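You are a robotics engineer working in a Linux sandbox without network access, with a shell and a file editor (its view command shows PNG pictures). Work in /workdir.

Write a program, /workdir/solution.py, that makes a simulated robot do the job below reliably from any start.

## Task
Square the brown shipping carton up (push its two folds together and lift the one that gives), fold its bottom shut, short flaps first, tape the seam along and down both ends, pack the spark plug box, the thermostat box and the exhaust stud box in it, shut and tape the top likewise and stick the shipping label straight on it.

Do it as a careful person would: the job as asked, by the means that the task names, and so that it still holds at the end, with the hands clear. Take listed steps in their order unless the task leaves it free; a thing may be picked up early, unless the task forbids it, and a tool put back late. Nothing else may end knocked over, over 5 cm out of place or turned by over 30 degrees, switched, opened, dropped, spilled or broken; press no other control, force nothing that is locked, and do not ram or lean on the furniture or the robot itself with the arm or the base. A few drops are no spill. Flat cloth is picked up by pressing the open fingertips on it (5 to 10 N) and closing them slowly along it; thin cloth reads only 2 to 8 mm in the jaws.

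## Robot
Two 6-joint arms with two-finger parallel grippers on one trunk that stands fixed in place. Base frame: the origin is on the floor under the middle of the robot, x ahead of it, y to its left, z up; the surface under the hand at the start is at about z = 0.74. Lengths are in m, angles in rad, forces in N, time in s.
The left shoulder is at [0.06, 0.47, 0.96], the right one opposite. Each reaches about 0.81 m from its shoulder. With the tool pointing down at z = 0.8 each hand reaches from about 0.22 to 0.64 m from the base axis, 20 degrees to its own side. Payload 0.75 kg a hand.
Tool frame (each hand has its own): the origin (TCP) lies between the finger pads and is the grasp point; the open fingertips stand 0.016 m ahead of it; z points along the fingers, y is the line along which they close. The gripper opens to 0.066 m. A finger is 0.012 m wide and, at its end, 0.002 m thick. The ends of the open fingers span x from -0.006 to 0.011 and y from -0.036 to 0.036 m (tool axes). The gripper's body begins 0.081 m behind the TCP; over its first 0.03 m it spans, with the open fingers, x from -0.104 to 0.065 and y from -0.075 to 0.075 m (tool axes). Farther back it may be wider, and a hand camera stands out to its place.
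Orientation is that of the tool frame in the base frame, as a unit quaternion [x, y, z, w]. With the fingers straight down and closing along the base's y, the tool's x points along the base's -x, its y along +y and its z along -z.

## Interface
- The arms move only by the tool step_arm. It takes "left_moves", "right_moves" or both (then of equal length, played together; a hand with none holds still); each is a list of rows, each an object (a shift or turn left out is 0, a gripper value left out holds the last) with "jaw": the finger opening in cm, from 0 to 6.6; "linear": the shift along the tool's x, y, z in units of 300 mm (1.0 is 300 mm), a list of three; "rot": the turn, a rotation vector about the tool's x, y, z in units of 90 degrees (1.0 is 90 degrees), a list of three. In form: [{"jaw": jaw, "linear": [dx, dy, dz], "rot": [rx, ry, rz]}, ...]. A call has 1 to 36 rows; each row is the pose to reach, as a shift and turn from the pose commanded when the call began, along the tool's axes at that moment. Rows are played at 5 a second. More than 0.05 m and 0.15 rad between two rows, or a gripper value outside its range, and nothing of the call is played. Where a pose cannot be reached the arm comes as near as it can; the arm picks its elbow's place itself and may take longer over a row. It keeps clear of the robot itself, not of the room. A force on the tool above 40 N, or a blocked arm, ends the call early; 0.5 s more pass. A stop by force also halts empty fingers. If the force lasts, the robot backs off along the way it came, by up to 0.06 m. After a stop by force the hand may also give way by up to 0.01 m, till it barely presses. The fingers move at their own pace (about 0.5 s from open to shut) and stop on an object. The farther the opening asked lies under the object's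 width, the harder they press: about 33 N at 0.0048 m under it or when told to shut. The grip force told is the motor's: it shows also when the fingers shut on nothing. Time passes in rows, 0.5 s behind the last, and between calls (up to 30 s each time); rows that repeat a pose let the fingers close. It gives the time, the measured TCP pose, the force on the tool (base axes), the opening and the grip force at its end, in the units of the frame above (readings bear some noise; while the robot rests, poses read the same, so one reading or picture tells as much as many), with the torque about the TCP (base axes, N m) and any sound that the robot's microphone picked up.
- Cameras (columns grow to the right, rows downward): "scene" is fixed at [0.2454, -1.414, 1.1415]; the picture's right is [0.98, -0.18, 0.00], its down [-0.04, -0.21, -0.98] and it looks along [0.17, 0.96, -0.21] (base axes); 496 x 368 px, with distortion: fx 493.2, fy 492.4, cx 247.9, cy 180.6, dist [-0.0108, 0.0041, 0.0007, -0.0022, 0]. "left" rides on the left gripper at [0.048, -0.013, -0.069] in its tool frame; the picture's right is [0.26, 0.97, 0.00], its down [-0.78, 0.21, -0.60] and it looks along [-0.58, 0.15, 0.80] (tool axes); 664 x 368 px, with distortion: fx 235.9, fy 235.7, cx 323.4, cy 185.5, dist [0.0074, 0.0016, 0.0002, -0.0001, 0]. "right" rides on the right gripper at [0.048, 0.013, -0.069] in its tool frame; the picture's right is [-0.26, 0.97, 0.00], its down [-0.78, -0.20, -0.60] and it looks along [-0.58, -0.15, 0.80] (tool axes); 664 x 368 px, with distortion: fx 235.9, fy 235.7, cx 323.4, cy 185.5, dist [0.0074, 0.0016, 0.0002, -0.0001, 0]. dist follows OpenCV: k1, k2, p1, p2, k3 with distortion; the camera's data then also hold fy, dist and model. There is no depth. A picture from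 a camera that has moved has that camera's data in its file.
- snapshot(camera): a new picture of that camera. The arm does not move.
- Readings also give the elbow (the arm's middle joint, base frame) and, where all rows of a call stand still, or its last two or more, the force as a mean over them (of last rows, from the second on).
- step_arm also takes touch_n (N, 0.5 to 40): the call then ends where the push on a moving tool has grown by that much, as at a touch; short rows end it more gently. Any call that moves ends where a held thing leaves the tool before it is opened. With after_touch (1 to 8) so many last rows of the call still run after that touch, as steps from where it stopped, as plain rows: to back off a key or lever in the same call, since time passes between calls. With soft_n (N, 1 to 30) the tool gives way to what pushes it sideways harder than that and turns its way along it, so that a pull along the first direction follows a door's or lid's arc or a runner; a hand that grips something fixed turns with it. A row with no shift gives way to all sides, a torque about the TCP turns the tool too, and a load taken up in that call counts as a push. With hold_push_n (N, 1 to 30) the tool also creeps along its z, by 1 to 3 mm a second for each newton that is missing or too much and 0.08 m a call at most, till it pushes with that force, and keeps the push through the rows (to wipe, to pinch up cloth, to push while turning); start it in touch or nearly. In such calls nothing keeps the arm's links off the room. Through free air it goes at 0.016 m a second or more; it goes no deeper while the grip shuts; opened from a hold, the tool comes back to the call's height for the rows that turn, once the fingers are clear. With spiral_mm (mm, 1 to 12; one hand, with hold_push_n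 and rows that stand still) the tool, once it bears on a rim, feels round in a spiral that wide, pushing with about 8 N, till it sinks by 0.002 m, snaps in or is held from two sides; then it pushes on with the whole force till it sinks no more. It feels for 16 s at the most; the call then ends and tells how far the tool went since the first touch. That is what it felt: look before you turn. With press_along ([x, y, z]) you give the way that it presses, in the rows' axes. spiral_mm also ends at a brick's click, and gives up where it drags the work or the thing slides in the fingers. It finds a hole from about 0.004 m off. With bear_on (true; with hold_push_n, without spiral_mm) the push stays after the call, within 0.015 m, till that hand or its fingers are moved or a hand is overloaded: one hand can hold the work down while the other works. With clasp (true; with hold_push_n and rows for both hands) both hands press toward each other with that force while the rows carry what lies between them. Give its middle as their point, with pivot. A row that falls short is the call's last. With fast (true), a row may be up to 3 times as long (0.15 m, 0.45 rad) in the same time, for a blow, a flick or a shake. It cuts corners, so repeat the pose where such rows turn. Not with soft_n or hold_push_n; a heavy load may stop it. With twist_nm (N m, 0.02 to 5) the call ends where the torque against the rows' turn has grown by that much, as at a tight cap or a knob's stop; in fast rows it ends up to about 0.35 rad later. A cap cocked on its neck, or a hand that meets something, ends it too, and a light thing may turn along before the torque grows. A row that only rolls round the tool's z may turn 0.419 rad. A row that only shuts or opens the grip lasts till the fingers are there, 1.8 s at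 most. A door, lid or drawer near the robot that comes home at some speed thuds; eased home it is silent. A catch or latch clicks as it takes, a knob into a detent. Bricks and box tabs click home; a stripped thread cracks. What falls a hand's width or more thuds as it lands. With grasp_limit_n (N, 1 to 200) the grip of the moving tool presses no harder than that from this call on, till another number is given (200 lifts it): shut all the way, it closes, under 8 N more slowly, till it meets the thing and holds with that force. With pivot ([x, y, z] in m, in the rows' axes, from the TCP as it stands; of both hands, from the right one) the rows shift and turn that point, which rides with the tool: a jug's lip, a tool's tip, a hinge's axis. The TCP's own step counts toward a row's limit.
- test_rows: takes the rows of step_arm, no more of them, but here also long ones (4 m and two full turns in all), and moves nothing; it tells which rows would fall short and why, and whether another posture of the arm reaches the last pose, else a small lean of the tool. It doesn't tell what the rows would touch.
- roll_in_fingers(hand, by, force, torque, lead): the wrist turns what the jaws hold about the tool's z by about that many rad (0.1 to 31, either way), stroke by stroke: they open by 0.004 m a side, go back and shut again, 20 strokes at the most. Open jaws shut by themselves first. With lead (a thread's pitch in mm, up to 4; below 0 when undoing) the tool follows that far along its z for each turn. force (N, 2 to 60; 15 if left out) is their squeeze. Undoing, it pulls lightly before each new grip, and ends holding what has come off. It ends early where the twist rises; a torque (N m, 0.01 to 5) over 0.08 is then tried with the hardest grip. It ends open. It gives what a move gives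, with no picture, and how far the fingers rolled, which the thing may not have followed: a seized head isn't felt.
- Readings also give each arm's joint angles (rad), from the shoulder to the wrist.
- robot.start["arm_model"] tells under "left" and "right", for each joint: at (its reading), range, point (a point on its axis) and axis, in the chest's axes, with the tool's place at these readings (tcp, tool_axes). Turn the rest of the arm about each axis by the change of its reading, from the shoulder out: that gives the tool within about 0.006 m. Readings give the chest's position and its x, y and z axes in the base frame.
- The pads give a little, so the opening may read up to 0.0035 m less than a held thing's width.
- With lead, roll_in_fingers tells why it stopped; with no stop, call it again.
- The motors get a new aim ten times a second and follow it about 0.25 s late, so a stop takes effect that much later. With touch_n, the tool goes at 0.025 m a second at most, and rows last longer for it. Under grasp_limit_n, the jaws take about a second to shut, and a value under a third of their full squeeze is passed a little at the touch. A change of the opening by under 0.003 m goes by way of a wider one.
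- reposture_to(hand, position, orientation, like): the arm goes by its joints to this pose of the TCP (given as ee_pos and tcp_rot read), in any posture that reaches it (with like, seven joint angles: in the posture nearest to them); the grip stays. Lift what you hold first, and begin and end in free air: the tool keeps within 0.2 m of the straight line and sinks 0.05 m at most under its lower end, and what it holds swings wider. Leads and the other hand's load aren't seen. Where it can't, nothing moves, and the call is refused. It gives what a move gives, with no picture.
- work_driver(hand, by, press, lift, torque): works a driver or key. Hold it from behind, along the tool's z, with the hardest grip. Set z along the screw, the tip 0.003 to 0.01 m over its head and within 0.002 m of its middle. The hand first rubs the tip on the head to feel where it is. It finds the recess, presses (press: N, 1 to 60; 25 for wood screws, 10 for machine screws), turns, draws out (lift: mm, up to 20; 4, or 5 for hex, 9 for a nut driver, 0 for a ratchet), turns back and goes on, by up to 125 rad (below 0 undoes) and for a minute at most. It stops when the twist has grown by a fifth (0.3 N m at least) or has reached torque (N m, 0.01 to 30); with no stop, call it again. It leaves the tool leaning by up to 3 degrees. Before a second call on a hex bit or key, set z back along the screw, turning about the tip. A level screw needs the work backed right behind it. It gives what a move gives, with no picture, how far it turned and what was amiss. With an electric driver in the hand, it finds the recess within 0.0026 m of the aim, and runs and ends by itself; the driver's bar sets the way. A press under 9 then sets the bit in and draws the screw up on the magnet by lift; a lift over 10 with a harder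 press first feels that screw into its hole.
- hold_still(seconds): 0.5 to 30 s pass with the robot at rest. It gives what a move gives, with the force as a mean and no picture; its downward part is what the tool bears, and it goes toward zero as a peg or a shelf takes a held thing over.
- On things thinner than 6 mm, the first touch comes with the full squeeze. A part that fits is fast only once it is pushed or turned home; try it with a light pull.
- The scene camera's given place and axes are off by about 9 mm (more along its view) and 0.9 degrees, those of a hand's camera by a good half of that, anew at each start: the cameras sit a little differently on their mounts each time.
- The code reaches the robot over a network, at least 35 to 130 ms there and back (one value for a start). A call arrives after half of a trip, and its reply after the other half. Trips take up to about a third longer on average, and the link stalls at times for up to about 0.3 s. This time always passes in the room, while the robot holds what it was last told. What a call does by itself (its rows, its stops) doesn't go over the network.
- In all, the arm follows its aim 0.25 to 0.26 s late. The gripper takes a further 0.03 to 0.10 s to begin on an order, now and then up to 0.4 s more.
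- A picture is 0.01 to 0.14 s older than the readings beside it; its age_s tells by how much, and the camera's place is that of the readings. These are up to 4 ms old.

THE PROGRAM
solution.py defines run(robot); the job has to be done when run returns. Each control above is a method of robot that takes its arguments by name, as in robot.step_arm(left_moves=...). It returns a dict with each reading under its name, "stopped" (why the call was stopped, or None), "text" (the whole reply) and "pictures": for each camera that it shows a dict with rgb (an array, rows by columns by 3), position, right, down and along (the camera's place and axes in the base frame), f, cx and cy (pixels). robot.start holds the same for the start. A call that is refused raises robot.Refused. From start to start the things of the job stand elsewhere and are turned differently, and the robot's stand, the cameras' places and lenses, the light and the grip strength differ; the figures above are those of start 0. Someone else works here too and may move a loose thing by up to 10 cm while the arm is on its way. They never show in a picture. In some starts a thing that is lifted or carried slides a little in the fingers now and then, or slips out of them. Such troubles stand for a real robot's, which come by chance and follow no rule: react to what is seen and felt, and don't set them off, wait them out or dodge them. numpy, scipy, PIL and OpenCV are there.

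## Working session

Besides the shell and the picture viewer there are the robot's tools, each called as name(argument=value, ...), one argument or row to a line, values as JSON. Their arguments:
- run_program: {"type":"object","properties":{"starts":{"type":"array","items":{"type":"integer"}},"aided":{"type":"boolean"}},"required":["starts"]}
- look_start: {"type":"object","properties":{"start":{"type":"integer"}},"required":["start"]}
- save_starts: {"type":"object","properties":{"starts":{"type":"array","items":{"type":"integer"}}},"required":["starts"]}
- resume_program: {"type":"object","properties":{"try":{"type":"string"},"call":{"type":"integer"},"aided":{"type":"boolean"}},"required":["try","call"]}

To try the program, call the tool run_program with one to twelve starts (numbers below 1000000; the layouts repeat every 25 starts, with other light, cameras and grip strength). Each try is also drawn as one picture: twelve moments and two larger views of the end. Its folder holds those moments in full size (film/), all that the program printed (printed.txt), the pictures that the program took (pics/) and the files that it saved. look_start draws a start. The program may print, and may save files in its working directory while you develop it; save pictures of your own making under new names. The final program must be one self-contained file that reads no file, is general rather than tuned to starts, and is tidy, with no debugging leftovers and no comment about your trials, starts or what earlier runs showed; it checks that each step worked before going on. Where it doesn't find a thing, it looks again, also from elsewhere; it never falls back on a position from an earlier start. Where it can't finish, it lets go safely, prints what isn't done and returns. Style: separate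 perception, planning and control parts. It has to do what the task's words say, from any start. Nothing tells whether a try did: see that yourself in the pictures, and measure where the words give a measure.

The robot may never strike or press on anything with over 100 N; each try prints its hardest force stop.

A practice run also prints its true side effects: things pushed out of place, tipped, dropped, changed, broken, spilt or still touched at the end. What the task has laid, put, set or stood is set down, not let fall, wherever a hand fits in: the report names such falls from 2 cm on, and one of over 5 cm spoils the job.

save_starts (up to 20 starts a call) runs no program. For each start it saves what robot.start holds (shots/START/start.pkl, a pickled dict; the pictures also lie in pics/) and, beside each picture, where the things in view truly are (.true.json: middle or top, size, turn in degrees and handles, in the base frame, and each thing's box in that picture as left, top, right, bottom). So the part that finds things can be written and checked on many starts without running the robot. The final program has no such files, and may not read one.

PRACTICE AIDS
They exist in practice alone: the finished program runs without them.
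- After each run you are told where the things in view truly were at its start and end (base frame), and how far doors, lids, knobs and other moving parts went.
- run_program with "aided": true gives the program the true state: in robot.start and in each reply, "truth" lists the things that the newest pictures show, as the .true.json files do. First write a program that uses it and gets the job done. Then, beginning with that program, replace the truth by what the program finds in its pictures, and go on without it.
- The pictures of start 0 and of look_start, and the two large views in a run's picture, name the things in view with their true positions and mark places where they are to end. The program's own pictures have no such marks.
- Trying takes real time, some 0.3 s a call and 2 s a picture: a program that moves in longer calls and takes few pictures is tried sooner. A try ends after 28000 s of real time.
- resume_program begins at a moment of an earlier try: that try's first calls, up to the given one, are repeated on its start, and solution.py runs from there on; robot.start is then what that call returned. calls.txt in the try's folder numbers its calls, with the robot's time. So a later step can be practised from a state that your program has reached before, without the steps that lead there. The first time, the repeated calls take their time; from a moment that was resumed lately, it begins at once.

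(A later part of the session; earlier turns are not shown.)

```bash
cd /workdir; cat src/m_ctrl.py src/n_look.py src/q_run.py
```

```text
# =============================================================================
# Control
# =============================================================================

ROW_TIME, ROWS_A_CALL = 0.2, 36
FAST, BRISK, SLOW, CREEP = 0.2, 0.12, 0.06, 0.025
TURN_RADIUS, LEAST_BEND = 0.3, 0.07
STIFFNESS = 900  # of an arm at its tool, in N/m


class Blocked(Failure):
    """A move was stopped or fell short."""


class Arm:
    """One arm's aim and the command that leads its soft, sticking joints there."""

    def __init__(self, name, start):
        self.name = name
        self.chain = Chain(name, start)
        self.read(start)
        self.jaw = JAW_OPEN
        self.let_go()
        self.lead = np.array([[-2.5, -50, -7, -3, -3.5, -2], [2.5, 11, 7, 3, 3.5, 2]]) * 1e-3
        self.sent = self.read_pose
        self.aim_where_it_is()

    def read(self, reply):
        self.reading = six(reply[self.name + "_joint angles"])
        self.read_pose = Pose(reply[self.name + "_ee_pos"], Rotation.from_quat(reply[self.name + "_tcp_rot"]).as_matrix())
        self.force = np.array(reply[self.name + "_wrist_force"])
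        self.opening = reply[self.name + "_gripper_width"]

    def aim_where_it_is(self):
        self.queued = self.sent
        self.goal = self.reading.copy()
        self.sense = np.zeros(6)

    @property
    def pose(self):
        return self.chain.tool(self.reading + self.chain.errors[:6])

    @property
    def joints(self):
        return self.goal + self.chain.errors[:6]

    @property
    def aim(self):
        return self.chain.tool(self.joints)

    @property
    def lag(self):
        return self.aim.p - self.pose.p

    @property
    def loaded(self):
        return len(self.load.rows) > 0

    @property
    def has_lost_hold(self):
        return self.held_width is not None and self.opening < self.held_width / 2

    def let_go(self):
        self.load, self.held_width = Spheres(), None

    def row(self, pose, jaw):
        step = self.sent.inverse() @ pose
        return {"jaw": round(100 * jaw, 3), "linear": (step.p / 0.3).tolist(), "rot": (rot_vector(step.R) / (90 * DEG)).tolist()}

    def _lead_scale(self):
        """Lifting the shoulder takes the more lead the farther out the wrist is."""
        scale = np.ones((2, 6))
        scale[0, 1] = np.hypot(*(self.chain.links(self.goal)[1] - self.chain.shoulder)[:2])
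        return scale

    def command(self, joints):
        """Take these joint angles as the aim; gives the pose to command for them."""
        goal = joints - self.chain.errors[:6]
        self.sense = np.clip(self.sense + (goal - self.goal) / 0.0012, -1, 1)
        self.goal = goal
        back, forth = self.lead * self._lead_scale()
        return self.chain.tool(goal + back + (forth - back) * (self.sense + 1) / 2) - self.chain.errors[12:]

    def learn(self, gain):
        """After a move in free air, adapt the leads to how far the joints have stayed behind."""
        behind, scale = np.clip(self.goal - self.reading, -0.03, 0.03), self._lead_scale()
        for j in np.flatnonzero(np.abs(self.sense) > 0.9):
            way = int(self.sense[j] > 0)
            self.lead[way, j] += gain * behind[j] / scale[way, j]
            if j > 2:
                self.lead[1 - way, j] += 0.7 * gain * behind[j]

    @property
    def bend(self):
        return np.sign(self.joints[4])

    def track(self, path):
        """A path as a function from its share to joint angles. It is a Route, a Pose to reach in a straight line,
        a list of such Poses, or a function from the share to a Pose, which is joined from the present aim."""
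        if isinstance(path, Route):
            return path
        if isinstance(path, (Pose, list)):
            path = polyline([self.aim] + (path if isinstance(path, list) else [path]))
        bend, offset = self.bend, self.aim.p - path(0).p
        return lambda share: self.reach(path(share) + (1 - share) * offset, bend)

    def reach(self, pose, bend):
        joints = self.chain.solve(pose, bend)
        if joints is None:
            raise Failure(f"the {self.name} arm cannot reach {np.round(pose.p, 3)}")
        return joints

    def ready_for(self, poses, bend=None):
        """Joint angles for the first pose, in a posture from which the further ones can follow."""
        if not bend or self.chain.ease(poses, bend) == -np.inf:
            ease, bend = self.chain.best_bend(poses, self.bend)
            if ease == -np.inf:
                raise Failure(f"the {self.name} arm cannot work at {np.round(poses[0].p, 3)}")
        return self.reach(poses[0], bend)


class Controller:
    """Plays paths of true tool poses on the robot and takes its pictures."""

    def __init__(self, robot):
        self.robot = robot
        self.left, self.right = self.arms = [Arm(name, robot.start) for name in ("left", "right")]
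        self.rows = []
        self.heard = ""

    def _call(self, control, **arguments):
        try:
            reply = control(**arguments)
        except self.robot.Refused as refusal:
            self.halt()
            raise Failure(str(refusal)) from None
        for arm in self.arms:
            arm.read(reply)
        self.heard += str(reply.get("heard", ""))
        return reply

    def halt(self):
        self.rows = []
        for arm in self.arms:
            arm.aim_where_it_is()

    def look(self, arm):
        self.play()
        return View(self.robot.snapshot(camera=arm.name)["pictures"][arm.name], arm.chain, arm.reading)

    def queue(self, paths, speed=BRISK, jaws=None):
        """Add rows for paths that run together, {arm: path}, easing in and out."""
        tracks = {arm: arm.track(path) for arm, path in paths.items()}
        shares = np.linspace(0, 1, 49)
        steps = np.full(48, 1e-9)
        for arm, track in tracks.items():
            joints = np.array([track(share) for share in shares])
            if np.abs(np.diff(np.vstack([arm.joints, joints]), axis=0)).max() > 0.7:
                raise Failure(f"the {arm.name} wrist would have to flip")
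            poses = [arm.chain.tool(q) for q in joints]
            steps = np.max([steps, [stride(a, b) for a, b in zip(poses, poses[1:])],
                            0.15 * np.abs(np.diff(joints, axis=0)).max(1)], 0)
        marks = np.concatenate([[0], np.cumsum(steps)])
        count = int(np.ceil(marks[-1] / (speed * ROW_TIME))) + (2 if marks[-1] > 0.012 else 0)
        pace = np.minimum(1, np.minimum(np.arange(1, count + 1) / 2, np.arange(count, 0, -1) ** 1.5 / 6))
        for arm, jaw in (jaws or {}).items():
            arm.jaw = jaw
        for share in np.interp(np.cumsum(pace) / pace.sum() * marks[-1], marks, shares):
            self._add_row({arm: self._command(arm, track(share)) for arm, track in tracks.items()})

    def _command(self, arm, joints):
        """Rows cannot take the wrist through its straight position, so it hops over that."""
        bend = joints[4] - arm.chain.errors[4]
        joints[4] += np.copysign(max(abs(bend), LEAST_BEND), bend) - bend
        if bend * arm.goal[4] < 0:
            self._reposture(arm, joints)
        return arm.command(joints)

    def _reposture(self, arm, joints):
        self.play()
        pose = arm.sent = arm.queued = arm.command(joints)
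        self._call(self.robot.reposture_to, hand=arm.name, position=pose.p.tolist(), like=np.insert(arm.goal, 2, 0).tolist(),
                   orientation=Rotation.from_matrix(pose.R).as_quat().tolist())

    def _add_row(self, commands):
        gaps = [arm.queued.gap(pose) for arm, pose in commands.items()]
        parts = 1 + int(max([max(shift / 0.049, turn / 0.148) for shift, turn in gaps], default=0))
        for k in range(parts, 0, -1):
            for arm, pose in commands.items():
                arm.queued = arm.queued.toward(pose, 1 / k)
            self.rows.append([(arm.queued, arm.jaw) for arm in self.arms])

    def play(self, **options):
        """Play the queued rows. Where the robot wrongly takes a thing to have left a hand, they go on."""
        while self.rows:
            rows = self.rows[:ROWS_A_CALL]
            moves = {arm.name + "_moves": [arm.row(*row) for row in column] for arm, column in zip(self.arms, zip(*rows))}
            reply = self._call(self.robot.step_arm, **moves, **options)
            stop = reply["stopped"] or ""
            for arm, (pose, _) in zip(self.arms, rows[-1]):
                arm.sent = arm.read_pose if stop else pose
            slip = re.search(r"row (\d+).*left the tool", stop)
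            del self.rows[:max(1, int(slip[1]) - 1) if slip else ROWS_A_CALL]
            troubles = [stop] if stop and not slip else [reply[key] for key in reply if "out of reach" in key]
            for arm in self.arms:
                if arm.has_lost_hold:
                    arm.let_go()
                    troubles.append(f"the {arm.name} hand has lost its hold")
            if any(troubles):
                self.halt()
                raise Blocked(troubles[-1])

    def move(self, paths, speed=BRISK, jaws=None, **options):
        self.queue(paths, speed, jaws)
        self.play(**options)

    def travel(self, paths, speed=FAST, jaws=None, within=None):
        """A move through free air; with a tolerance, it is corrected until the tools are within it."""
        self.move(paths, speed, jaws)
        for _ in range(3):
            for arm in paths:
                arm.learn(0.8 if within else 0.4)
            paths = [arm for arm in paths if within and arm.pose.gap(arm.aim)[0] > within]
            if not paths:
                break
            for arm in paths:
                behind = arm.goal - arm.reading
                arm.sense = np.where(np.abs(behind) > 0.002, np.sign(behind), arm.sense)
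            self._add_row({arm: arm.command(arm.joints) for arm in paths})
            self.play()

    def press(self, paths, rounds, speed=SLOW):
        """A move against a load. The aim keeps its lead on the path, and gains as much as the tool stays behind."""
        leads = {arm: arm.aim.p - path(0).p for arm, path in paths.items()}
        self.move({arm: lambda share, arm=arm: paths[arm](share) + leads[arm] for arm in paths}, speed)
        for _ in range(rounds):
            self.move({arm: path(1) + np.clip(arm.lag, -0.025, 0.025) for arm, path in paths.items()}, CREEP)

    def bear_down(self, arm, force):
        """Press a tool that rests on something down until it reads this force. It never eases off,
        since the joints' friction would then take up the push."""
        for _ in range(3):
            missing = force - arm.force[2]
            if missing > 3 and arm.lag[2] > -0.016:
                self.move({arm: arm.aim - min(missing, 8) / STIFFNESS * EZ}, CREEP)

    def grip(self, arm, jaw):
        """Set the fingers' opening, which lets go of what they hold."""
        arm.jaw = jaw
        arm.let_go()
        self._add_row({})
        self._add_row({})
        self.play()

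    def seize(self, arm, what, width, within, jaw):
        """Shut the fingers on a thing of this width; if they miss it, they open again to jaw."""
        self.grip(arm, 0.0)
        if abs(arm.opening - width) > within:
            self.grip(arm, jaw)
            raise Failure(f"the fingers missed the {what}")
        arm.held_width = width


class Pilot(Controller):
    """Takes the hands from place to place, round the things of the world."""

    def __init__(self, robot, world):
        super().__init__(robot)
        self.world = world

    def go(self, ways, speed=FAST, jaws=None, within=None, bend=None):
        """Bring each arm to the first of its poses, {arm: poses}, in a posture that suits them all."""
        for arm, jaw in (jaws or {}).items():
            arm.jaw = jaw
        goals = {arm: arm.ready_for(poses, bend) for arm, poses in ways.items()}
        for stage in plan_routes(self.arms, goals, self.world.obstacles()):
            self.travel(stage, speed, within=within)

    def begin(self, ways, speed=FAST, jaws=None, within=None, bend=None):
        """Like go, with an idle arm taken out of the way."""
        self.go({**{arm: [rest_pose(arm.chain)] for arm in self.arms}, **ways}, speed, jaws, within, bend)

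    def retreat(self, arms, back, up):
        """Draw the tools back along their axes and up, or as much of that as they can."""
        for share in (1, 0.6, 0.3):
            goals = {arm: arm.aim + share * (up * EZ - back * arm.aim.R[:, 2]) for arm in arms}
            if all(arm.chain.ease([arm.aim, goal], arm.bend) > -np.inf for arm, goal in goals.items()):
                return self.move(goals)

    def touch_table(self, poses):
        """Lower the fingertips onto the table at these poses; gives how much higher than planned each met it."""
        self.travel({arm: pose + 0.014 * EZ for arm, pose in poses.items()}, BRISK, within=0.001)
        self.move({arm: pose - 0.005 * EZ for arm, pose in poses.items()}, CREEP)
        return [(arm.pose.p - pose.p)[2] for arm, pose in poses.items()]

    def clasp(self, plan, squeeze):
        """Close both hands on a thing until together they stay this far behind their aims; gives the aims' gap."""
        self.travel({arm: plan.clasp(arm, 0, 0.012) + 0.008 * EZ for arm in self.arms}, BRISK, within=0.002)
        self.queue({arm: plan.clasp(arm, 0, 0.01) for arm in self.arms}, SLOW)
        inward, gap = unit(plan.clasp(self.left, 0, 0).p - plan.clasp(self.left, 0, 0.01).p), 0.003 - squeeze / 2
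        for _ in range(6):
            self.move({arm: plan.clasp(arm, 0, gap) for arm in self.arms}, CREEP)
            missing = squeeze - (self.left.lag - self.right.lag) @ inward
            if abs(missing) < 0.0025:
                return gap
            gap -= missing / 2
        raise Failure("the carton is not between the hands")


# =============================================================================
# Looking: the hands' cameras are brought to where they see what is wanted
# =============================================================================

class Lookout:
    """Takes the pictures that keep the World up to date."""

    def __init__(self, pilot, world):
        self.pilot, self.world = pilot, world
        self.left, self.right = self.arms = pilot.arms
        self.calibration = self.doubted_place = None
        self.in_doubt, self.foreseen = False, []

    def look_from(self, poses):
        self.pilot.go({arm: [pose] for arm, pose in poses.items()}, jaws={arm: JAW_OPEN for arm in poses if not arm.loaded})
        return [self.pilot.look(arm) for arm in poses]

    def watch(self, target, arms, distance=0.33, azimuth=None, dip=68 * DEG):
        obstacles = self.world.obstacles() + [arm_spheres(arm, arm.joints) for arm in self.arms if arm not in arms]
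        return self.look_from({arm: plan_view(arm, target, distance, obstacles, azimuth, dip) for arm in arms})

    def overview(self, roll=0.0):
        """Pictures of the whole table from above, left and right by turns."""
        return [view for y in (0.45, 0.2) for view in self.look_from(
            {arm: Pose((0.34, y * arm.chain.side - 0.07, 1.07), pointing(0, 104 * DEG, roll * arm.chain.side)) for arm in self.arms})]

    def search(self, what, find, views):
        """What a finder makes of these pictures or, failing that, of more that are taken all over the table."""
        places = [(self.left, 0.42, 0.28), (self.right, 0.45, -0.55), (self.left, 0.5, 0.05), (self.left, 0.3, 0.1),
                  (self.right, 0.5, -0.2), (self.right, 0.3, -0.2), (self.right, 0.45, 0.0)]
        found = find(views)
        while found is None and places:
            arm, x, y = places.pop(0)
            found = find(self.watch(vec(x, y, TABLE), [arm], dip=85 * DEG))
        if found is None:
            raise Failure(f"the {what} is nowhere to be seen")
        return found

    def calibrate(self):
        """Fit the arms' errors to views of the flat carton; gives the views."""
        for roll in (0.0, 0.6, -0.6):
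            self.calibration = calibration = Calibration([arm.chain for arm in self.arms])
            views = self.overview(roll)
            place = find_flat_carton(views[1::2])
            if place is None:
                continue
            calibration.places.append(place)
            for view in views[1:]:
                calibration.add(view)
            for arm in self.arms:
                target = vec(np.clip(place[0], 0.37, 0.46), max(place[1], -0.25) + 0.03 * arm.chain.side, TABLE)
                for pose in calibration_poses(arm.chain, target, 6):
                    self.pilot.begin({arm: [pose]})
                    views.append(self.pilot.look(arm))
                    calibration.add(views[-1])
                calibration.fingers.append(match_fingers([view for view in views if view.chain is arm.chain]))
            fits = calibration.solve()
            note("calibration", fits.round(2))
            good = [found.view.chain for (found, _), fit in zip(calibration.outlines, fits) if fit > 0.6]
            if min(good.count(arm.chain) for arm in self.arms) >= 4:
                return views
        raise Failure("the flat carton is not seen well enough")

    def survey(self):
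        world, views = self.world, self.calibrate()
        near = self.look_from({self.left: Pose((0.36, 0.22, 1.0), pointing(-20 * DEG, 100 * DEG)),
                               self.right: Pose((0.38, -0.52, 1.0), pointing(0, 108 * DEG))})
        views += near
        table = world.table = find_table(views)
        world.leaflet = find_leaflet(views, table)
        world.gun = self.search("tape gun", partial(find_gun, table=table), near[1:])
        world.feeder = self.search("label feeder", partial(find_feeder, table=table), views)
        for name in GOODS:
            world.goods[name] = self.search(name, partial(find_goods, name, table=table), views)
        world.carton = lying_carton(self.calibration.carton, 2 * DEG)

    def flat_carton(self, expected):
        """The pose of the flat carton, which should lie about as expected."""
        self.calibration.places.append(vec(*expected.p[:2], expected.yaw))
        self.world.carton = lying_carton(expected, 2 * DEG)
        flat = self.search("flat carton", lambda views: self.calibration.carton if self.calibration.relocate(views) else None,
                           self.watch(expected.p, self.arms, 0.32, dip=72 * DEG))
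        self.world.carton = lying_carton(flat, 2 * DEG)
        probe("flat")
        return flat

    def carton(self, expected):
        """The carton as it is now. It should be as expected, or else as it was or as foreseen."""
        world = self.world
        guesses = list(dict.fromkeys([expected, world.carton, *self.foreseen]))
        world.carton = expected
        for distance, dip, tolerance in ((0.35, 62, 0.075), (0.38, 72, 0.085), (0.36, 50, 0.1), (0.42, 62, 0.15)):
            target = world.carton.pose.p
            views = self.watch(target - 0.02 * EZ, self.arms, distance, dip=dip * DEG)
            found, mismatch = track_carton(views, guesses, world.gun, self.in_doubt)
            if mismatch < 0.3:
                world.carton = found
                guesses.append(found)
            probe("carton", mismatch)
            if mismatch < tolerance and np.linalg.norm(found.pose.p - target) < 0.06:
                self.in_doubt, self.foreseen = False, []
                return found
        raise Failure("the carton is not recognised")

    def known_carton(self):
        return self.carton(self.world.carton) if self.in_doubt else self.world.carton

    def confirm_carton(self, arm):
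        """A last look before the hands touch the carton, in case somebody has moved it.
        A place that has been doubted and found right is not doubted again."""
        carton = self.world.carton
        if self.doubted_place and stride(self.doubted_place, carton.pose) < 0.01:
            self.doubted_place = None
        elif carton_has_moved(self.pilot.look(arm), carton, self.world.gun):
            self.doubted_place = carton.pose
            raise Failure("the carton is not where it was")

    def goods(self, name):
        """One of the small boxes, looked at anew from close by."""
        place = self.world.goods[name].pose.p
        arm = min(self.arms, key=lambda arm: np.linalg.norm(arm.chain.shoulder - place) - 0.1 * arm.chain.side)
        box = self.search(name, partial(find_goods, name, table=self.world.table), self.watch(place, [arm], 0.25, dip=85 * DEG))
        self.world.goods[name] = box
        probe(name)
        return box

    def gun(self):
        """The tape gun on the table; if it has slipped out of the hand, it is looked for under that."""
        world, held = self.world, self.right.pose @ Taping.GRIP.inverse()
        world.gun = world.gun or on_table(*held.p[:2], held.yaw, GUN_HEIGHT)
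        views = self.watch(world.gun((-0.15, 0.04, 0)), [self.right], 0.3, azimuth=0.0, dip=104 * DEG)
        world.gun = self.search("tape gun", partial(find_gun, table=world.table), views)
        probe("gun")
        return world.gun

    def gun_in_hand(self, plan):
        """The tool's pose in the frame of the gun that it holds."""
        expected = self.right.pose @ plan.grip.inverse()
        views = self.watch(expected((-0.08, 0.04, 0)), [self.left], 0.3, azimuth=plan.top.yaw, dip=50 * DEG)
        gun = track_gun(views[0], expected)
        probe("held gun", gun, expected)
        return (gun or expected).inverse() @ self.right.pose

    def packed(self, name):
        """Whether one of the small boxes is in the carton."""
        carton = self.known_carton()
        return any(shows_in_carton(name, *self.watch(carton.pose.p, [self.left], 0.3, carton.pose.yaw, dip * DEG), carton)
                   for dip in (76, 66))

    def taped(self):
        """Whether tape runs along the whole upper seam and well down both ends."""
        carton = self.carton(self.world.carton)
        if carton.flaps[0].min() < SHUT_FLAP:
            return False
        obstacles, yaw = self.world.obstacles(), carton.pose.yaw
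        views = self.look_from({arm: plan_view(arm, carton.top((-0.1 * arm.chain.side, 0, -0.03)), 0.22, obstacles, azimuth, 60 * DEG)
                                for arm, azimuth in zip(self.arms, (yaw, yaw + np.pi - 0.4))})
        cover, tails = measure_tape(views, carton)
        note("TAPE", round(cover, 2), np.round(tails, 3))
        return cover > 0.85 and min(tails) > 0.025

    def label_on_feeder(self):
        """The pose of the label on the feeder, or None. The feeder is looked for anew if the label is not where it was."""
        world = self.world
        for distance, dip in ((0.24, 75), (0.3, 85), (0.22, 62)):
            views = self.watch(world.feeder(LABEL.pose.p), [self.left], distance, dip=dip * DEG)
            label = find_label(views, world.feeder @ LABEL.pose, 0.014)
            probe("label", label)
            if label:
                world.feeder = label @ LABEL.pose.inverse()
                return label
            world.feeder = self.search("label feeder", partial(find_feeder, table=world.table), views)
        return None

    def label_in_hand(self, plan):
        """The holder's pose in the frame of the label that it holds, as the presser sees it; or None."""
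        expected = plan.holder.pose @ plan.hold.inverse() @ plan.DROOP
        label = find_label([self.pilot.look(plan.presser)], expected, 0.04)
        probe("label", label)
        return label and label.inverse() @ expected @ plan.hold

    def label_on_carton(self, plan):
        """The label's pose beside the planned one."""
        for dip in (85, 70):
            label = find_label(self.watch(plan.spot.p, [plan.presser], 0.24, dip=dip * DEG), plan.spot, 0.03)
            probe("label", label, plan.spot)
            if label:
                return plan.spot.inverse() @ label
        raise Failure("the label is not seen on the carton")


def run(robot):
    job = Job(robot)
    steps = job.steps()
    try:
        while steps:
            job.insist(steps[0][1])
            del steps[0]
    except TROUBLES as trouble:
        print(f"Stopped, because {trouble}. Not done: {'; '.join(what for what, _ in steps)}.")
    job.leave()
```

```bash
cd /workdir; cat dev/harness.py dev/truth.py dev/lib.py; cat src/h_plan.py
```

```text
# ---- development harness ----
import pickle, os, builtins, traceback, sys, time, types
np.set_printoptions(precision=4, suppress=True, linewidth=220)
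_out = open('out.txt', 'a')
class Spy:
    def __init__(s, robot):
        s._r = robot; s.start = robot.start; s.Refused = robot.Refused; s.n = 0; s.log = []; s.last = robot.start; s.T = {}; s.t = robot.start.get('time_s', 0)
        s.upd(robot.start)
    def upd(s, r):
        for x in r.get('truth', []): s.T[x['name'].replace('brown shipping ', '').replace('carton ', '')] = dict(x, n=s.n)
    def __getattr__(s, name):
        def call(**k):
            r = getattr(s._r, name)(**k); s.n += 1; s.upd(r)
            if 'time_s' in r: s.last = r; s.t = r['time_s']
            for key, v in r.items():
                if (key not in s.start or key == 'heard') and key not in ('taken', 'stops so far', 'truth') and 'allow a turn' not in key and 'mean' not in key: note('!!', key, str(v)[:110]) if str(v).replace('rip','').strip(', ') else 0
            e = dict(n=s.n, kind=name, r=r, state={k: v for k, v in s.last.items() if k not in ('truth', 'pictures', 'text')}, args=k)
            if JOB: e['aim'] = {a.name: a.joints for a in JOB.arms}; e['errors'] = {a.name: a.chain.errors.copy() for a in JOB.arms}; e['white'] = {a.name: a.chain.white for a in JOB.arms}
            s.log.append(e)
            return r
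        return call
JOB = SPY = None
import re
def note(*a): builtins.print('[%d %.0fs]' % (SPY.n, SPY.t), re.sub(r'(?<=\S) +', ' ', re.sub(r'array|np.float64|\.(?=[ \],])|(?<=\[) +', '', ' '.join(map(str, a)))), file=_out, flush=True)
def where(): return '<'.join('%s:%d'%(f.name,f.lineno) for f in traceback.extract_tb(sys.exc_info()[2])[:0:-1])
def scene(): JOB.pilot.play(); SPY.snapshot(camera='scene')
def _mm(v): return ','.join('%d'%round(x*1e3) for x in v)
def _dg(v): return ','.join('%d'%round(x/DEG) for x in np.ravel(v))
def _fresh(k): return k in SPY.T and SPY.T[k]['n']==SPY.n
def _perr(P,Q,per=2*np.pi): return 'None' if P is None else _mm((P.p-Q.p)[:2])+',%.1f'%(wrap(P.yaw-Q.yaw,per)/DEG)
def _pl(P): return '(%s %s)'%(_mm(P.p),_dg(P.yaw))
def _tgun(): g=SPY.T['red tape gun'];return on_table(*g['centre'][:2],g['yaw']*DEG,.029)@Pose((.1425,-.053,0))
def _hgun(P):
    g=SPY.T['red tape gun'];c,h=np.array(g['centre']),np.array(g['handles'][0]);a=P.R@unit((.0934,.017,0));b=unit(c-h)
    RR=rot(np.cross(a,b))@P.R;return Pose((c+h)/2-RR@vec(-.1425-.0467,.053-.0085,0),RR)
def _TK():
    K=upright(true_carton());K.old='' if any(v['n']==SPY.n and 'now' in v for v in SPY.T.values()) else 'OLD';return K
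def _ks(K): return '%s%s t%s sk%s fl %s'%(K.old,_pl(K.pose),_dg(np.arccos(np.clip(K.pose.R[2,2],-1,1))),_dg(K.skew),_dg(K.flaps[0]))
def probe(kind,*a):
    if not SPY.T: return note(kind,*[x if not isinstance(x,Pose) else _pl(x) for x in a if not isinstance(x,(Manoeuvre,Block))],_pl(JOB.world.carton.pose),*([_dg(JOB.world.carton.flaps[0])] if kind=='carton' else [_mm(a[0].top.local((JOB.right.pose@a[0].grip.inverse()).p)),_mm(JOB.right.force@a[0].top.R/1e3)] if kind=='roller' else ['%s lag %s F %s'%(x.name[0],_mm(x.lag),_mm(x.force/1e3)) for x in JOB.arms] if kind=='state' else []))
    try: _probe(kind,*a)
    except Exception as e: note(kind,'probe?',repr(e)[:60])
def _probe(kind,*a):
    J=JOB;W=J.world;T=SPY.T
    if kind=='survey':
        t=T['label feeder'];K=_TK()
        note('survey flat',_pl(K.pose),_perr(W.carton.pose,K.pose),'gun',_perr(W.gun,_tgun()),'feeder',_perr(W.feeder,on_table(*t['centre'][:2],(t['yaw']+90)*DEG)),*[_perr(W.goods[n].pose,true_box(n).pose,np.pi) for n in GOODS],'st',*map(_pl,(J.squaring_station,J.folding_station,J.taping_station)))
    elif kind=='flat': K=_TK();note('flat',_ks(K),'err',_perr(W.carton.pose,K.pose))
    elif kind=='carton': K=_TK();C=W.carton;note('carton',_ks(K),'err',_perr(C.pose,K.pose),'sk',_dg(C.skew-K.skew),'fl',_dg(C.flaps[0]-K.flaps[0]),'mm %.3f'%a[0])
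    elif kind in GOODS:
        b=a[0] if a else W.goods[kind];t=true_box(kind);note(kind[:5],'' if _fresh(kind) else 'OLD',_pl(t.pose),'tilt',T[kind]['tilt'],'err',_perr(b and b.pose,t.pose,np.pi),*(['in',_mm(_TK().pose.local(t.pose.p))] if a[1:] else []))
    elif kind=='gun': note('gun err',_perr(W.gun,_tgun()))
    elif kind=='held gun': G=_hgun(a[1]);note('held gun','' if _fresh('red tape gun') else 'OLD','true',_mm(a[1].local(G.p)),'seen',a[0] and _mm(a[1].local(a[0].p)))
    elif kind=='roller':
        p=a[0];K=_TK();P=J.right.pose@p.grip.inverse();G=_hgun(P);S=K.top
        note('roll',_mm(np.array(a[1])/1e3),K.old,'K',_mm(p.top.local(S.p)),'' if _fresh('red tape gun') else 'OLD','true',_mm(S.local(G.p)),'read',_mm(p.top.local(P.p)),'lean',_dg(np.arcsin((G.R[:,0]@S.R)[:2])),'F',_mm(J.right.force@S.R/1e3),'fl',_dg(K.flaps[0,::2]))
    elif kind=='label':
        t=T['shipping label'];P=Pose(t['centre'],rot_z((t['yaw']+90)*DEG));note('label',_pl(P),'tilt',t['tilt'],'err',_perr(a[0],P,np.pi),*(['on carton',_mm(_TK().top.local(P.p)),_dg(wrap(P.yaw-_TK().pose.yaw,np.pi))] if a[1:] else []))
    elif kind=='state': note(*a,_ks(_TK()),*['%s lag %s F %s'%(x.name[0],_mm(x.lag),_mm(x.force/1e3)) for x in J.arms])
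    else: note(kind,*a)
class _P(pickle.Pickler):
    def persistent_id(s, o):
        if o is SPY: return 'spy'
        if isinstance(o, (type, types.FunctionType)) and globals().get(o.__name__) is o and o.__module__ == Pose.__module__: return 'g:' + o.__name__
class _U(pickle.Unpickler):
    def persistent_load(s, i): return SPY if i == 'spy' else globals()[i[2:]]
def checkpoint(name):
    JOB.pilot.play()
    if SPY.log and SPY.log[-1]['kind'] == 'snapshot': SPY.hold_still(seconds=0.5)
    with open('ck_%s.pkl' % name, 'wb') as f: _P(f).dump((JOB, SPY.n, SPY.T))
    note('CHECKPOINT', name, SPY.t)
def run(robot):
    global JOB, SPY
    SPY = Spy(robot); first = 0
    if robot.start.get('time_s', 1) > 0:
        d, first = min(((abs(t - robot.start['time_s']), d, k) for d, k, t in RESUME))[1:]
        JOB, SPY.n, SPY.T = _U(open('/workdir/runs/%s/ck_%s.pkl' % (d, first), 'rb')).load(); first += 1
    else: JOB = Job(SPY)
    try:
        for k, (what, step) in list(enumerate(JOB.steps()))[first:LAST + 1]:
            t = time.process_time(); JOB.insist(step)
            note('DONE', what, 'cpu', round(time.process_time() - t), time.strftime('%T')); checkpoint(k)
        if LAST>=14: JOB.leave()
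        builtins.print('ok', LAST)
    except Exception:
        note('Traceback', where(), repr(sys.exc_info()[1])); builtins.print(k, repr(sys.exc_info()[1])[:90])
        for c in ('scene', 'left', 'right'): SPY.snapshot(camera=c)
    finally:
        pickle.dump(SPY.log, open('log.pkl', 'wb'))
WN=['front','right','back','left']
def true_carton(T=None):
    T=T or SPY.T
    n=max(v.get('n',0) for k,v in T.items() if 'now' in v)
    w=max((T[k] for k in('right wall','left wall','back wall') if k in T),key=lambda v:v.get('n',0))
    sk=(180-w['now'] if 'back' in w['name'] else w['now'])*DEG
    fl=[[T.get(f'{s} {e} flap',{'now':0})['now']*DEG for s in WN] for e in('bottom','top')]
    K=Carton(Pose(),sk,fl);names=['carton','right wall','back wall','left wall']+[f'{s} {e} flap' for e in('bottom','top') for s in WN]
    A,B=[],[]
    for i,(nm,b) in enumerate(zip(names,K.panels())):
        if nm in T and T[nm].get('n',0)==n:
            A.append(b.pose.p);B.append(T[nm]['centre'])
            if i>3:A.append(K.flap(i%4,i//4-1).p);B.append(T[nm]['pivot'])
            elif i:A.append(K.wall(i)((-(WIDTH if i%2 else LENGTH)/2,0,0)));B.append(T[nm]['pivot'])
    A,B=np.array(A),np.array(B);U,_,V=np.linalg.svd((B-B.mean(0)).T@(A-A.mean(0)));R=U@np.diag([1,1,np.linalg.det(U@V)])@V
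    K.pose=Pose(B.mean(0)-R@A.mean(0),R);K.err=np.abs(K.pose(A)-B).max();return K
def upright(K):
    if K.pose.R[2,2]<-.7:K=Carton(K.pose@Pose(R=rot_x(np.pi)),np.pi-K.skew,K.flaps[::-1][:,[2,1,0,3]])
    return K
def true_box(name,T=None):
    t=(T or SPY.T)[name];return Block(Pose(t['centre'],rot_z(t['yaw']*DEG)),t['size'])
import pickle,glob,sys,os,time
sys.path.insert(0,'/workdir')
from mont import mont
exec(compile(''.join(open(f).read() for f in sorted(glob.glob('/workdir/src/*.py'))),'/workdir/solution.py','exec'))
np.set_printoptions(precision=4,suppress=True,linewidth=220)
def note(*a):print(*a)
START=pickle.load(open('/workdir/shots/0/start.pkl','rb'))
CH={h:Chain(h,START) for h in('left','right')};LC,RC=CH['left'],CH['right']
def rundir(d):return sorted(glob.glob(f'/workdir/runs/{d}*'))[0] if not os.path.isdir(f'/workdir/runs/{d}') else f'/workdir/runs/{d}'
def load(d):return pickle.load(open(rundir(d)+'/log.pkl','rb'))
def truth(r):return {x['name'].replace('brown shipping ','').replace('carton ',''):x for x in r.get('truth',[])}
class Fixed:
    white=None;name='scene'
    def __init__(s,p):
        U,_,V=np.linalg.svd(np.c_[p['right'],p['down'],p['along']]);s.P=Pose(p['position'],U@V);s.white=vec(0.03,-.15)
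    def camera(s,r,e=None):return s.P
def views(d,scene=False):
    L=load(d);ch={h:Chain(h,START) for h in CH};o=[];T={}
    for h in ch:ch[h].errors=np.r_[L[-1]['errors'][h],0,0,0][:15];ch[h].white=L[-1]['white'][h]
    for e in L:
        T={**T,**{k:dict(x,n=e['n']) for k,x in truth(e['r']).items()}}
        for h,p in e['r']['pictures'].items():
            if h=='scene' and not scene:continue
            v=View(p,Fixed(p),None) if h=='scene' else View(p,ch[h],six(e['state'][h+'_joint angles']))
            v.n=e['n'];v.T=T;v.state=e['state'];v.raw=p['rgb'];v.chains=ch;o.append(v)
    return o
def img(v,s=1,g=.8):return cv2.resize((255*(v.raw[...,::-1]/255.)**g).astype(np.uint8),None,fx=s,fy=s,interpolation=cv2.INTER_CUBIC)
def draw(im,v,P,col=(0,0,255),closed=True,pose=None):
    s=im.shape[1]/v.size[0];cv2.polylines(im,[np.round(np.clip((v.project(P,pose)+.5)*s-.5,-1e4,1e4)*16).astype(np.int32)],closed,col,1,cv2.LINE_AA,4)
def drawblock(im,v,b,col=(0,0,255)):
    c=b.corners
    for f in([0,1,3,2],[4,5,7,6],[0,1,5,4],[2,3,7,6]):draw(im,v,c[f],col)
exec(open('/workdir/dev/truth.py').read())
def feas(ch,poses):
    o=[]
    for b in(1,-1):
        Q=[ch.solve(p,b) for p in poses]
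        if any(q is None for q in Q):o.append('%d: fail %s'%(b,''.join('x' if q is None else '.' for q in Q)));continue
        Q=np.array(Q);sp=[np.linalg.norm(ch.links(q)[1]-ch.shoulder) for q in Q]
        o.append('%d: span %.2f-%.2f '%(b,min(sp),max(sp))+' '.join('%d..%d'%(a,c) for a,c in zip(Q.min(0)[3:]/DEG,Q.max(0)[3:]/DEG))+' jump %d'%(np.abs(np.diff(Q,axis=0)).max()/DEG if len(Q)>1 else 0))
    return ' | '.join(o)
def steps(d):
    T={}
    for e in load(d):
        T={**T,**{k:dict(x,n=e['n']) for k,x in truth(e['r']).items()}};e['T']=T
        e['tool']={h:CH[h].tool(six(e['state'][h+'_joint angles'])+e['errors'][h][:6])+np.r_[e['errors'][h],0,0,0][12:15] for h in CH}
        yield e
def crop(v,P,half=.1,size=330,blocks=(),pts=()):
    c=v.project(P);z=v.pose.local(P)[2];s=size/2/(half*v.focal[0]/z);M=np.float32([[s,0,size/2-s*c[0]],[0,s,size/2-s*c[1]]])
    im=cv2.warpAffine(img(v,1,.7),M,(size,size),flags=cv2.INTER_CUBIC)
    f=lambda X:np.round(np.clip(v.project(X)*s+M[:,2],-3e3,3e3)*16).astype(np.int32)
    for b in blocks:
        for k in([0,1,3,2],[4,5,7,6],[0,1,5,4],[2,3,7,6]):cv2.polylines(im,[f(b.corners[k])],True,(0,255,0),1,cv2.LINE_AA,4)
    for p in pts:cv2.polylines(im,[cv2.convexHull(f(p))],True,(255,0,0),1,cv2.LINE_AA,4)
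    return im
def views43(s,true=False):
    V=views('043_start%d'%s);TR={(s,h):x for s,h,x,q in pickle.load(open('/tmp/cal2.pkl','rb'))}
    for c,e in zip(V[0].chains.values(),pickle.load(open('/tmp/cal3.pkl','rb'))[s]):c.errors=TR[s,c.name] if true else e
    return V
def perr(P,Q,per=2*np.pi):return None if P is None else '%d,%d,%.1f'%(*((P.p-Q.p)[:2]*1e3).round(),wrap(P.yaw-Q.yaw,per)/DEG)
def pmap(f,it):
    from multiprocessing import Pool
    cv2.setNumThreads(0);return Pool(2).map(f,it,1)
def true_feeder(T):t=T['label feeder'];return on_table(*t['centre'][:2],(t['yaw']+90)*DEG)
def table_gun(T):g=T['red tape gun'];return on_table(*g['centre'][:2],g['yaw']*DEG,.029)@Pose((.1425,-.053,0))
import json
def start_truth(s):
    T={}
    for f in glob.glob('/workdir/shots/%d/pics/*.true.json'%s):
        j=json.load(open(f));j=j if isinstance(j,list) else next(v for v in j.values() if isinstance(v,list))
        T.update(truth({'truth':j}))
    return T
class _U(pickle.Unpickler):
    def persistent_load(s,i):return None if i=='spy' else globals()[i[2:]]
def job_at(d,k):return _U(open(rundir(d)+'/ck_%d.pkl'%k,'rb')).load()[0]

# =============================================================================
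# Planning
# =============================================================================

def pointing(azimuth, dip, roll=0.0):
    """Tool axes with z along azimuth and dip; at roll 0 the camera is on the lower or near side."""
    return rot_z(azimuth) @ rot_y(np.pi / 2 + dip) @ rot_z(roll)


def tips_at(point, R):
    """The tool pose that has the middle between the fingertips at a point."""
    return Pose(point - R @ FINGERTIP, R)


def rest_pose(chain):
    return Pose(chain.shoulder + vec(0.27, -0.04 * chain.side, 0.1), pointing(-0.2 * chain.side, 85 * DEG))


def viewpoint(chain, target, distance, R):
    """The tool pose with these axes from which the camera sees the target just past the fingertips."""
    sight = R @ unit((-0.3, 0.1 * chain.side, 0.95))
    return Pose(target - distance * sight - R @ CAMERA_MOUNT[chain.name].p, R)


def plan_view(arm, target, distance, obstacles, azimuth=None, dip=68 * DEG):
    """A tool pose with room to spare that sees the target from about this far, by default from the arm's own side."""
    azimuth = heading(target - arm.chain.shoulder) if azimuth is None else azimuth
    changes = product((0, 0.25, -0.25, 0.5, -0.5, 0.9, -0.9), (0, 0.17, -0.17, 0.35, -0.35), (0, 0.6, -0.6), (0, 0.04, -0.04, 0.09))
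    for turn, tilt, roll, back in sorted(changes, key=lambda change: np.abs(change) @ (1, 1.3, 1.5, 7)):
        pose = viewpoint(arm.chain, target, distance + back, pointing(azimuth + turn, dip + tilt, roll))
        if room(arm, [pose], obstacles, least_ease=2 * DEG) > 0.04:
            return pose
    raise Failure(f"the {arm.name} hand cannot look at {np.round(target, 2)}")


def calibration_poses(chain, target, count):
    """Reachable views of the target whose joint angles differ as much as they can, in a short order."""
    toward = heading(target - chain.shoulder)
    options = []
    for turn in (-0.6, -0.3, 0, 0.3, 0.6):
        for dip in vec(55, 70, 85, 100, 115) * DEG:
            for roll in (-2.4, -1.6, -0.8, 0, 0.8, 1.6, 2.4):
                for distance in (0.27, 0.37):
                    pose = viewpoint(chain, target, distance, pointing(toward + turn, dip, roll))
                    q = chain.solve(pose)
                    steep = (pose @ chain.mount()).p[2] - target[2] > 0.7 * distance
                    if (q is not None and steep and 0.4 < q[4] < 1.9 and abs(q[3]) < 1.2 and q[2] > 0.6
                            and pose.p[2] > TABLE + 0.17 and 0.25 < pose.p[0] < 0.5):
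                        options.append((q * vec(2, 2, 2, 1.5, 1.5, 0.6), pose))
    chosen = options[:1]
    while options and len(chosen) < count:
        chosen.append(max(options, key=lambda o: min(np.linalg.norm(o[0] - c[0]) for c in chosen)))
    return [pose for _, pose in sorted(chosen, key=lambda o: o[0][5])]
```

```bash
cd /workdir; awk '/CHECKPOINT 4/{f=1} f' runs/049_start19/out.txt | cut -c1-190 | head -90
```

```text
[174 312s] CHECKPOINT 4 311.8
[181 321s] clasped -0.0034 (383,-2,866 -69) t0 sk90 fl 44,86,43,86 l lag -2,-3,0 F -12,16,7 r lag -5,6,1 F -10,-12,4
[182 325s] borne (359,-170,869 -63) t2 sk90 fl 44,86,43,86 l lag 0,-3,1 F -6,18,5 r lag -2,5,-3 F 12,-3,-6
[186 331s] carton (358,-169,866 -63) t0 sk90 fl 44,86,43,86 err 2,-1,0.0 sk 0 fl 0,4,1,4 mm 0.026
[188 335s] gun err -4,-4,-0.7
[203 365s] held gun true 1,-3,-3 seen 0,0,-10
[210 373s] holding (358,-169,866 -63) t0 sk90 fl 78,89,78,89 l lag -2,5,-18 F 1,-4,13 r lag 0,-1,-3 F 6,2,-8
[213 378s] roll 103,-52,13 K -13,-1,-1 true 124,-6,-53 read 112,-1,-54 lean 15,-1 F 8,-8,-9 fl 80,80
[214 381s] roll 103,-3,13 K -13,-1,-1 true 122,-7,-1 read 110,0,0 lean 15,-1 F 3,4,-12 fl 80,81
[214 381s] heard (353,-159,866 -62) t0 sk89 fl 80,89,81,89 l lag -2,4,-14 F -1,2,9 r lag 0,2,-2 F 5,-1,-12
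[217 387s] roll 103,-52,13 K -13,-1,-1 true 123,-10,-54 read 112,-1,-53 lean 15,-2 F 8,-12,-8 fl 86,86
[218 390s] roll 103,-3,13 K -14,-1,-1 true 119,-10,-1 read 110,-1,0 lean 14,-2 F 3,3,-13 fl 86,87
[218 390s] heard (346,-146,866 -61) t0 sk88 fl 86,90,87,90 l lag -2,5,-18 F 1,-2,12 r lag -1,2,-2 F 4,-1,-12
[220 395s] roll 103,-52,13 K -11,-2,-1 true 124,-13,-54 read 114,-3,-54 lean 15,-3 F 10,-11,-9 fl 88,88
[221 398s] roll 103,-3,13 K -12,-2,-1 true 122,-10,-2 read 112,-1,-2 lean 15,-2 F 2,3,-11 fl 88,89
[221 398s] heard (340,-135,866 -61) t0 sk88 fl 88,90,89,90 l lag -2,5,-16 F -1,1,9 r lag -1,3,-1 F 4,0,-11
[221 398s] TROUBLE Failure("the tape's end does not stick") anchor_tape:2764<tape_seam:2701
[227 422s] gun down [0.002 -0.004 0.002] (339,-130,867 -62) t0 sk87 fl 51,89,52,89 l lag 0,-2,3 F 8,-2,1 r lag -2,4,-1 F -7,3,6
[231 430s] gun err -5,-4,-0.5
[234 434s] carton (337,-130,866 -61) t0 sk87 fl 51,89,52,89 err 0,-2,-1.5 sk 2 fl 39,1,38,1 mm 0.029
[237 440s] TAPE 0.0 [0 0]
[244 449s] clasped -0.0042 (338,-132,866 -61) t0 sk88 fl 51,89,52,89 l lag 1,0,0 F -10,22,8 r lag -5,7,-8 F 17,-6,-6
[245 451s] borne (361,-170,866 -61) t0 sk87 fl 51,89,52,89 l lag 2,0,2 F -9,19,6 r lag -6,6,-3 F -11,-8,4
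[249 457s] carton (362,-170,866 -61) t0 sk87 fl 51,89,52,89 err 2,0,-0.3 sk 1 fl 39,1,38,1 mm 0.031
[251 461s] gun err -4,-4,-0.4
[265 488s] held gun true 0,-2,-4 seen 0,0,-11
[274 498s] holding (362,-170,866 -61) t0 sk87 fl 86,90,87,90 l lag -2,5,-18 F 1,-2,12 r lag 0,-1,-5 F 5,2,-8
[278 503s] roll 103,-52,13 K -10,0,-1 true 125,-9,-49 read 115,2,-50 lean 16,-1 F 5,2,-14 fl 88,89
[279 506s] roll 103,-3,13 K -10,0,-1 true 120,-10,1 read 111,1,0 lean 15,-1 F 2,4,-13 fl 88,89
[279 506s] heard (359,-161,866 -60) t0 sk88 fl 88,90,89,90 l lag -2,5,-16 F 0,1,11 r lag -1,3,-3 F 4,0,-13
[282 513s] roll 103,-52,13 K 0,1,0 true 125,-14,-54 read 126,-1,-53 lean 17,-2 F 7,3,-12 fl 90,90
[283 516s] roll 103,-3,13 K -4,1,-1 true 119,-14,1 read 115,0,0 lean 16,-2 F 4,3,-13 fl 90,90
[283 516s] heard (357,-155,866 -59) t0 sk87 fl 90,90,90,90 l lag -3,7,-24 F 1,-2,13 r lag -2,4,-2 F 5,-2,-13
[285 521s] roll 103,-52,13 K -4,1,-1 true 123,-14,-51 read 122,-1,-52 lean 16,-2 F 7,2,-9 fl 90,90
[286 524s] roll 103,-3,13 K -4,1,-1 true 119,-12,0 read 116,0,0 lean 16,-1 F 4,5,-11 fl 90,90
[286 524s] heard (353,-147,866 -59) t0 sk87 fl 90,90,90,90 l lag -3,7,-23 F 1,-1,12 r lag -2,5,-3 F 6,-1,-11
[286 524s] TROUBLE Failure("the tape's end does not stick") anchor_tape:2764<tape_seam:2701
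[292 546s] gun down [0.002 -0.003 0.004] (359,-131,866 -55) t0 sk87 fl 53,89,53,89 l lag 0,-2,2 F 7,-2,1 r lag -2,3,-3 F -6,4,6
[296 555s] gun err -6,-6,-1.2
[299 558s] carton (357,-131,866 -54) t0 sk87 fl 53,89,53,89 err 2,-2,0.3 sk 0 fl 37,1,37,1 mm 0.054
[302 566s] TAPE 0.0 [0 0]
[312 577s] clasped -0.0035 (357,-133,866 -54) t0 sk88 fl 53,89,53,89 l lag 2,-2,3 F -10,18,6 r lag -4,5,-11 F 23,0,-4
[313 581s] borne (358,-171,866 -63) t0 sk87 fl 53,89,53,89 l lag 2,-2,7 F -8,16,7 r lag -4,6,-9 F 19,-3,-6
[319 588s] carton (358,-171,866 -63) t0 sk87 fl 53,89,53,89 err 2,-1,0.4 sk 0 fl 37,1,37,1 mm 0.030
[321 592s] gun err -3,-4,-0.8
[336 621s] held gun true 0,-1,-3 seen -1,0,-10
[343 629s] holding (359,-171,866 -63) t0 sk87 fl 90,90,90,90 l lag -3,5,-21 F 1,-6,15 r lag 0,0,-4 F 5,2,-8
[345 633s] roll 103,-52,13 K -6,-1,1 true 125,-8,-59 read 121,-3,-53 lean 15,-2 F 8,4,-13 fl 90,90
[346 636s] roll 103,-3,13 K -9,0,-1 true 123,-11,-4 read 114,-3,-4 lean 16,-2 F 3,6,-9 fl 90,90
[346 636s] heard (356,-164,866 -62) t0 sk87 fl 90,90,90,90 l lag -2,5,-21 F 0,-1,12 r lag -1,4,1 F 6,0,-9
[348 641s] roll 103,-52,13 K -5,0,-1 true 126,-12,-55 read 119,-2,-55 lean 17,-3 F 10,-11,-7 fl 90,90
[349 644s] roll 103,-3,13 K -6,0,-1 true 122,-11,-4 read 116,-3,-3 lean 16,-2 F 3,3,-12 fl 90,90
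[349 644s] heard rip (352,-157,866 -61) t0 sk87 fl 90,90,90,90 l lag -3,4,-20 F 0,-1,12 r lag -1,4,0 F 4,-2,-12
[350 646s] roll 109,14,15 K 2,0,-1 true 108,-9,9 read 109,-2,10 lean 16,-2 F 5,-11,-11 fl 90,90
[351 647s] roll 102,21,15 K 2,0,-1 true 99,-8,17 read 102,-2,17 lean 16,-2 F 5,-11,-10 fl 90,90
[352 649s] roll 88,16,15 K 2,0,-1 true 86,-9,13 read 87,-1,13 lean 16,-2 F 3,-2,-1 fl 90,90
[353 651s] roll 83,-5,15 K 2,0,-1 true 84,-6,9 read 86,8,9 lean 17,-2 F -2,3,16 fl 90,90
[354 655s] roll 10,-6,15 K 2,0,-1 true 18,-8,8 read 20,4,8 lean 18,-1 F 9,-7,6 fl 90,90
[360 666s] steady (352,-157,866 -61) t0 sk87 fl 90,90,90,90 l lag -2,4,-21 F 2,-1,13 r lag -2,0,-13 F -1,-6,9
[361 669s] roll -40,-6,28 K 2,0,-1 true -24,-9,8 read -28,3,4 lean 34,-2 F 10,-6,3 fl 90,90
[362 672s] roll -90,-6,50 K 2,0,-1 true -78,-10,8 read -82,0,-1 lean 57,-3 F 18,-8,1 fl 90,90
[363 674s] roll -115,-6,57 K 2,0,-1 true -105,-13,9 read -107,-1,-2 lean 64,-4 F 15,-7,2 fl 90,90
[364 677s] roll -131,2,60 K 2,0,-1 true -133,-11,-9 read -130,-3,-11 lean 61,-2 F 27,-11,-7 fl 90,90
[365 679s] roll -120,-6,63 K 2,0,-1 true -127,-10,-18 read -122,-1,-20 lean 63,-3 F -4,0,0 fl 90,90
[366 681s] roll -106,-12,65 K 10,2,-1 true -126,-7,-15 read -113,-3,-16 lean 63,-4 F -31,13,-6 fl 90,90
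[367 684s] roll -115,-6,57 K 22,2,-1 true -139,-2,-6 read -115,1,-5 lean 56,-4 F -2,1,-11 fl 90,90
[368 686s] roll -131,2,60 K 22,2,-1 true -156,-5,-12 read -131,-2,-12 lean 59,-5 F 27,-13,-6 fl 90,90
[369 688s] roll -120,-6,63 K 22,2,-1 true -146,-4,-8 read -121,-1,-7 lean 62,-4 F -31,16,-5 fl 90,90
[370 690s] roll -106,-12,65 K 22,2,-1 true -131,-3,-13 read -107,-1,-14 lean 64,-4 F -30,15,-7 fl 90,90
[371 692s] roll -115,-6,57 K 34,2,-1 true -152,-3,-7 read -115,-1,-6 lean 56,-4 F -7,3,-11 fl 90,90
[372 696s] roll -131,2,60 K 34,2,-1 true -167,-5,-11 read -131,-2,-12 lean 60,-5 F 28,-13,-6 fl 90,90
[373 697s] !! stopped in row 3 (right hand) the force on the tool passed its limit at 40 N (the readings are from after the stop); the commanded pose is n
[373 697s] TROUBLE Blocked('stopped in row 3 (right hand): the force on the tool passed its limit at 40 N (th play:2081<move:2085<roll:2805<lay_tape:2778<tape_seam:2701
[375 700s] !! stopped in row 3 (right hand) the force on the tool passed its limit at 40 N (the readings are from after the stop); the commanded pose is n
[375 700s] TROUBLE Blocked('stopped in row 3 (right hand): the force on the tool passed its limit at 40 N (th play:2081<move:2085<travel:2089<go:2147<begin:2151<set_gun_down:2731<return_gun:
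[377 703s] !! stopped in row 4 (right hand) the force on the tool passed its limit at 40 N (the readings are from after the stop); the commanded pose is n
[377 703s] TROUBLE Blocked('stopped in row 4 (right hand): the force on the tool passed its limit at 40 N (th play:2081<move:2085<travel:2089<go:2147<begin:2151<set_gun_down:2731<return_gun:
[378 704s] Traceback play:2081<move:2085<travel:2089<go:2147<begin:2151<set_gun_down:2731<return_gun:2720<put_back:2428<insist:2406 Blocked('stopped in row 4 (right hand): the force on the t
```

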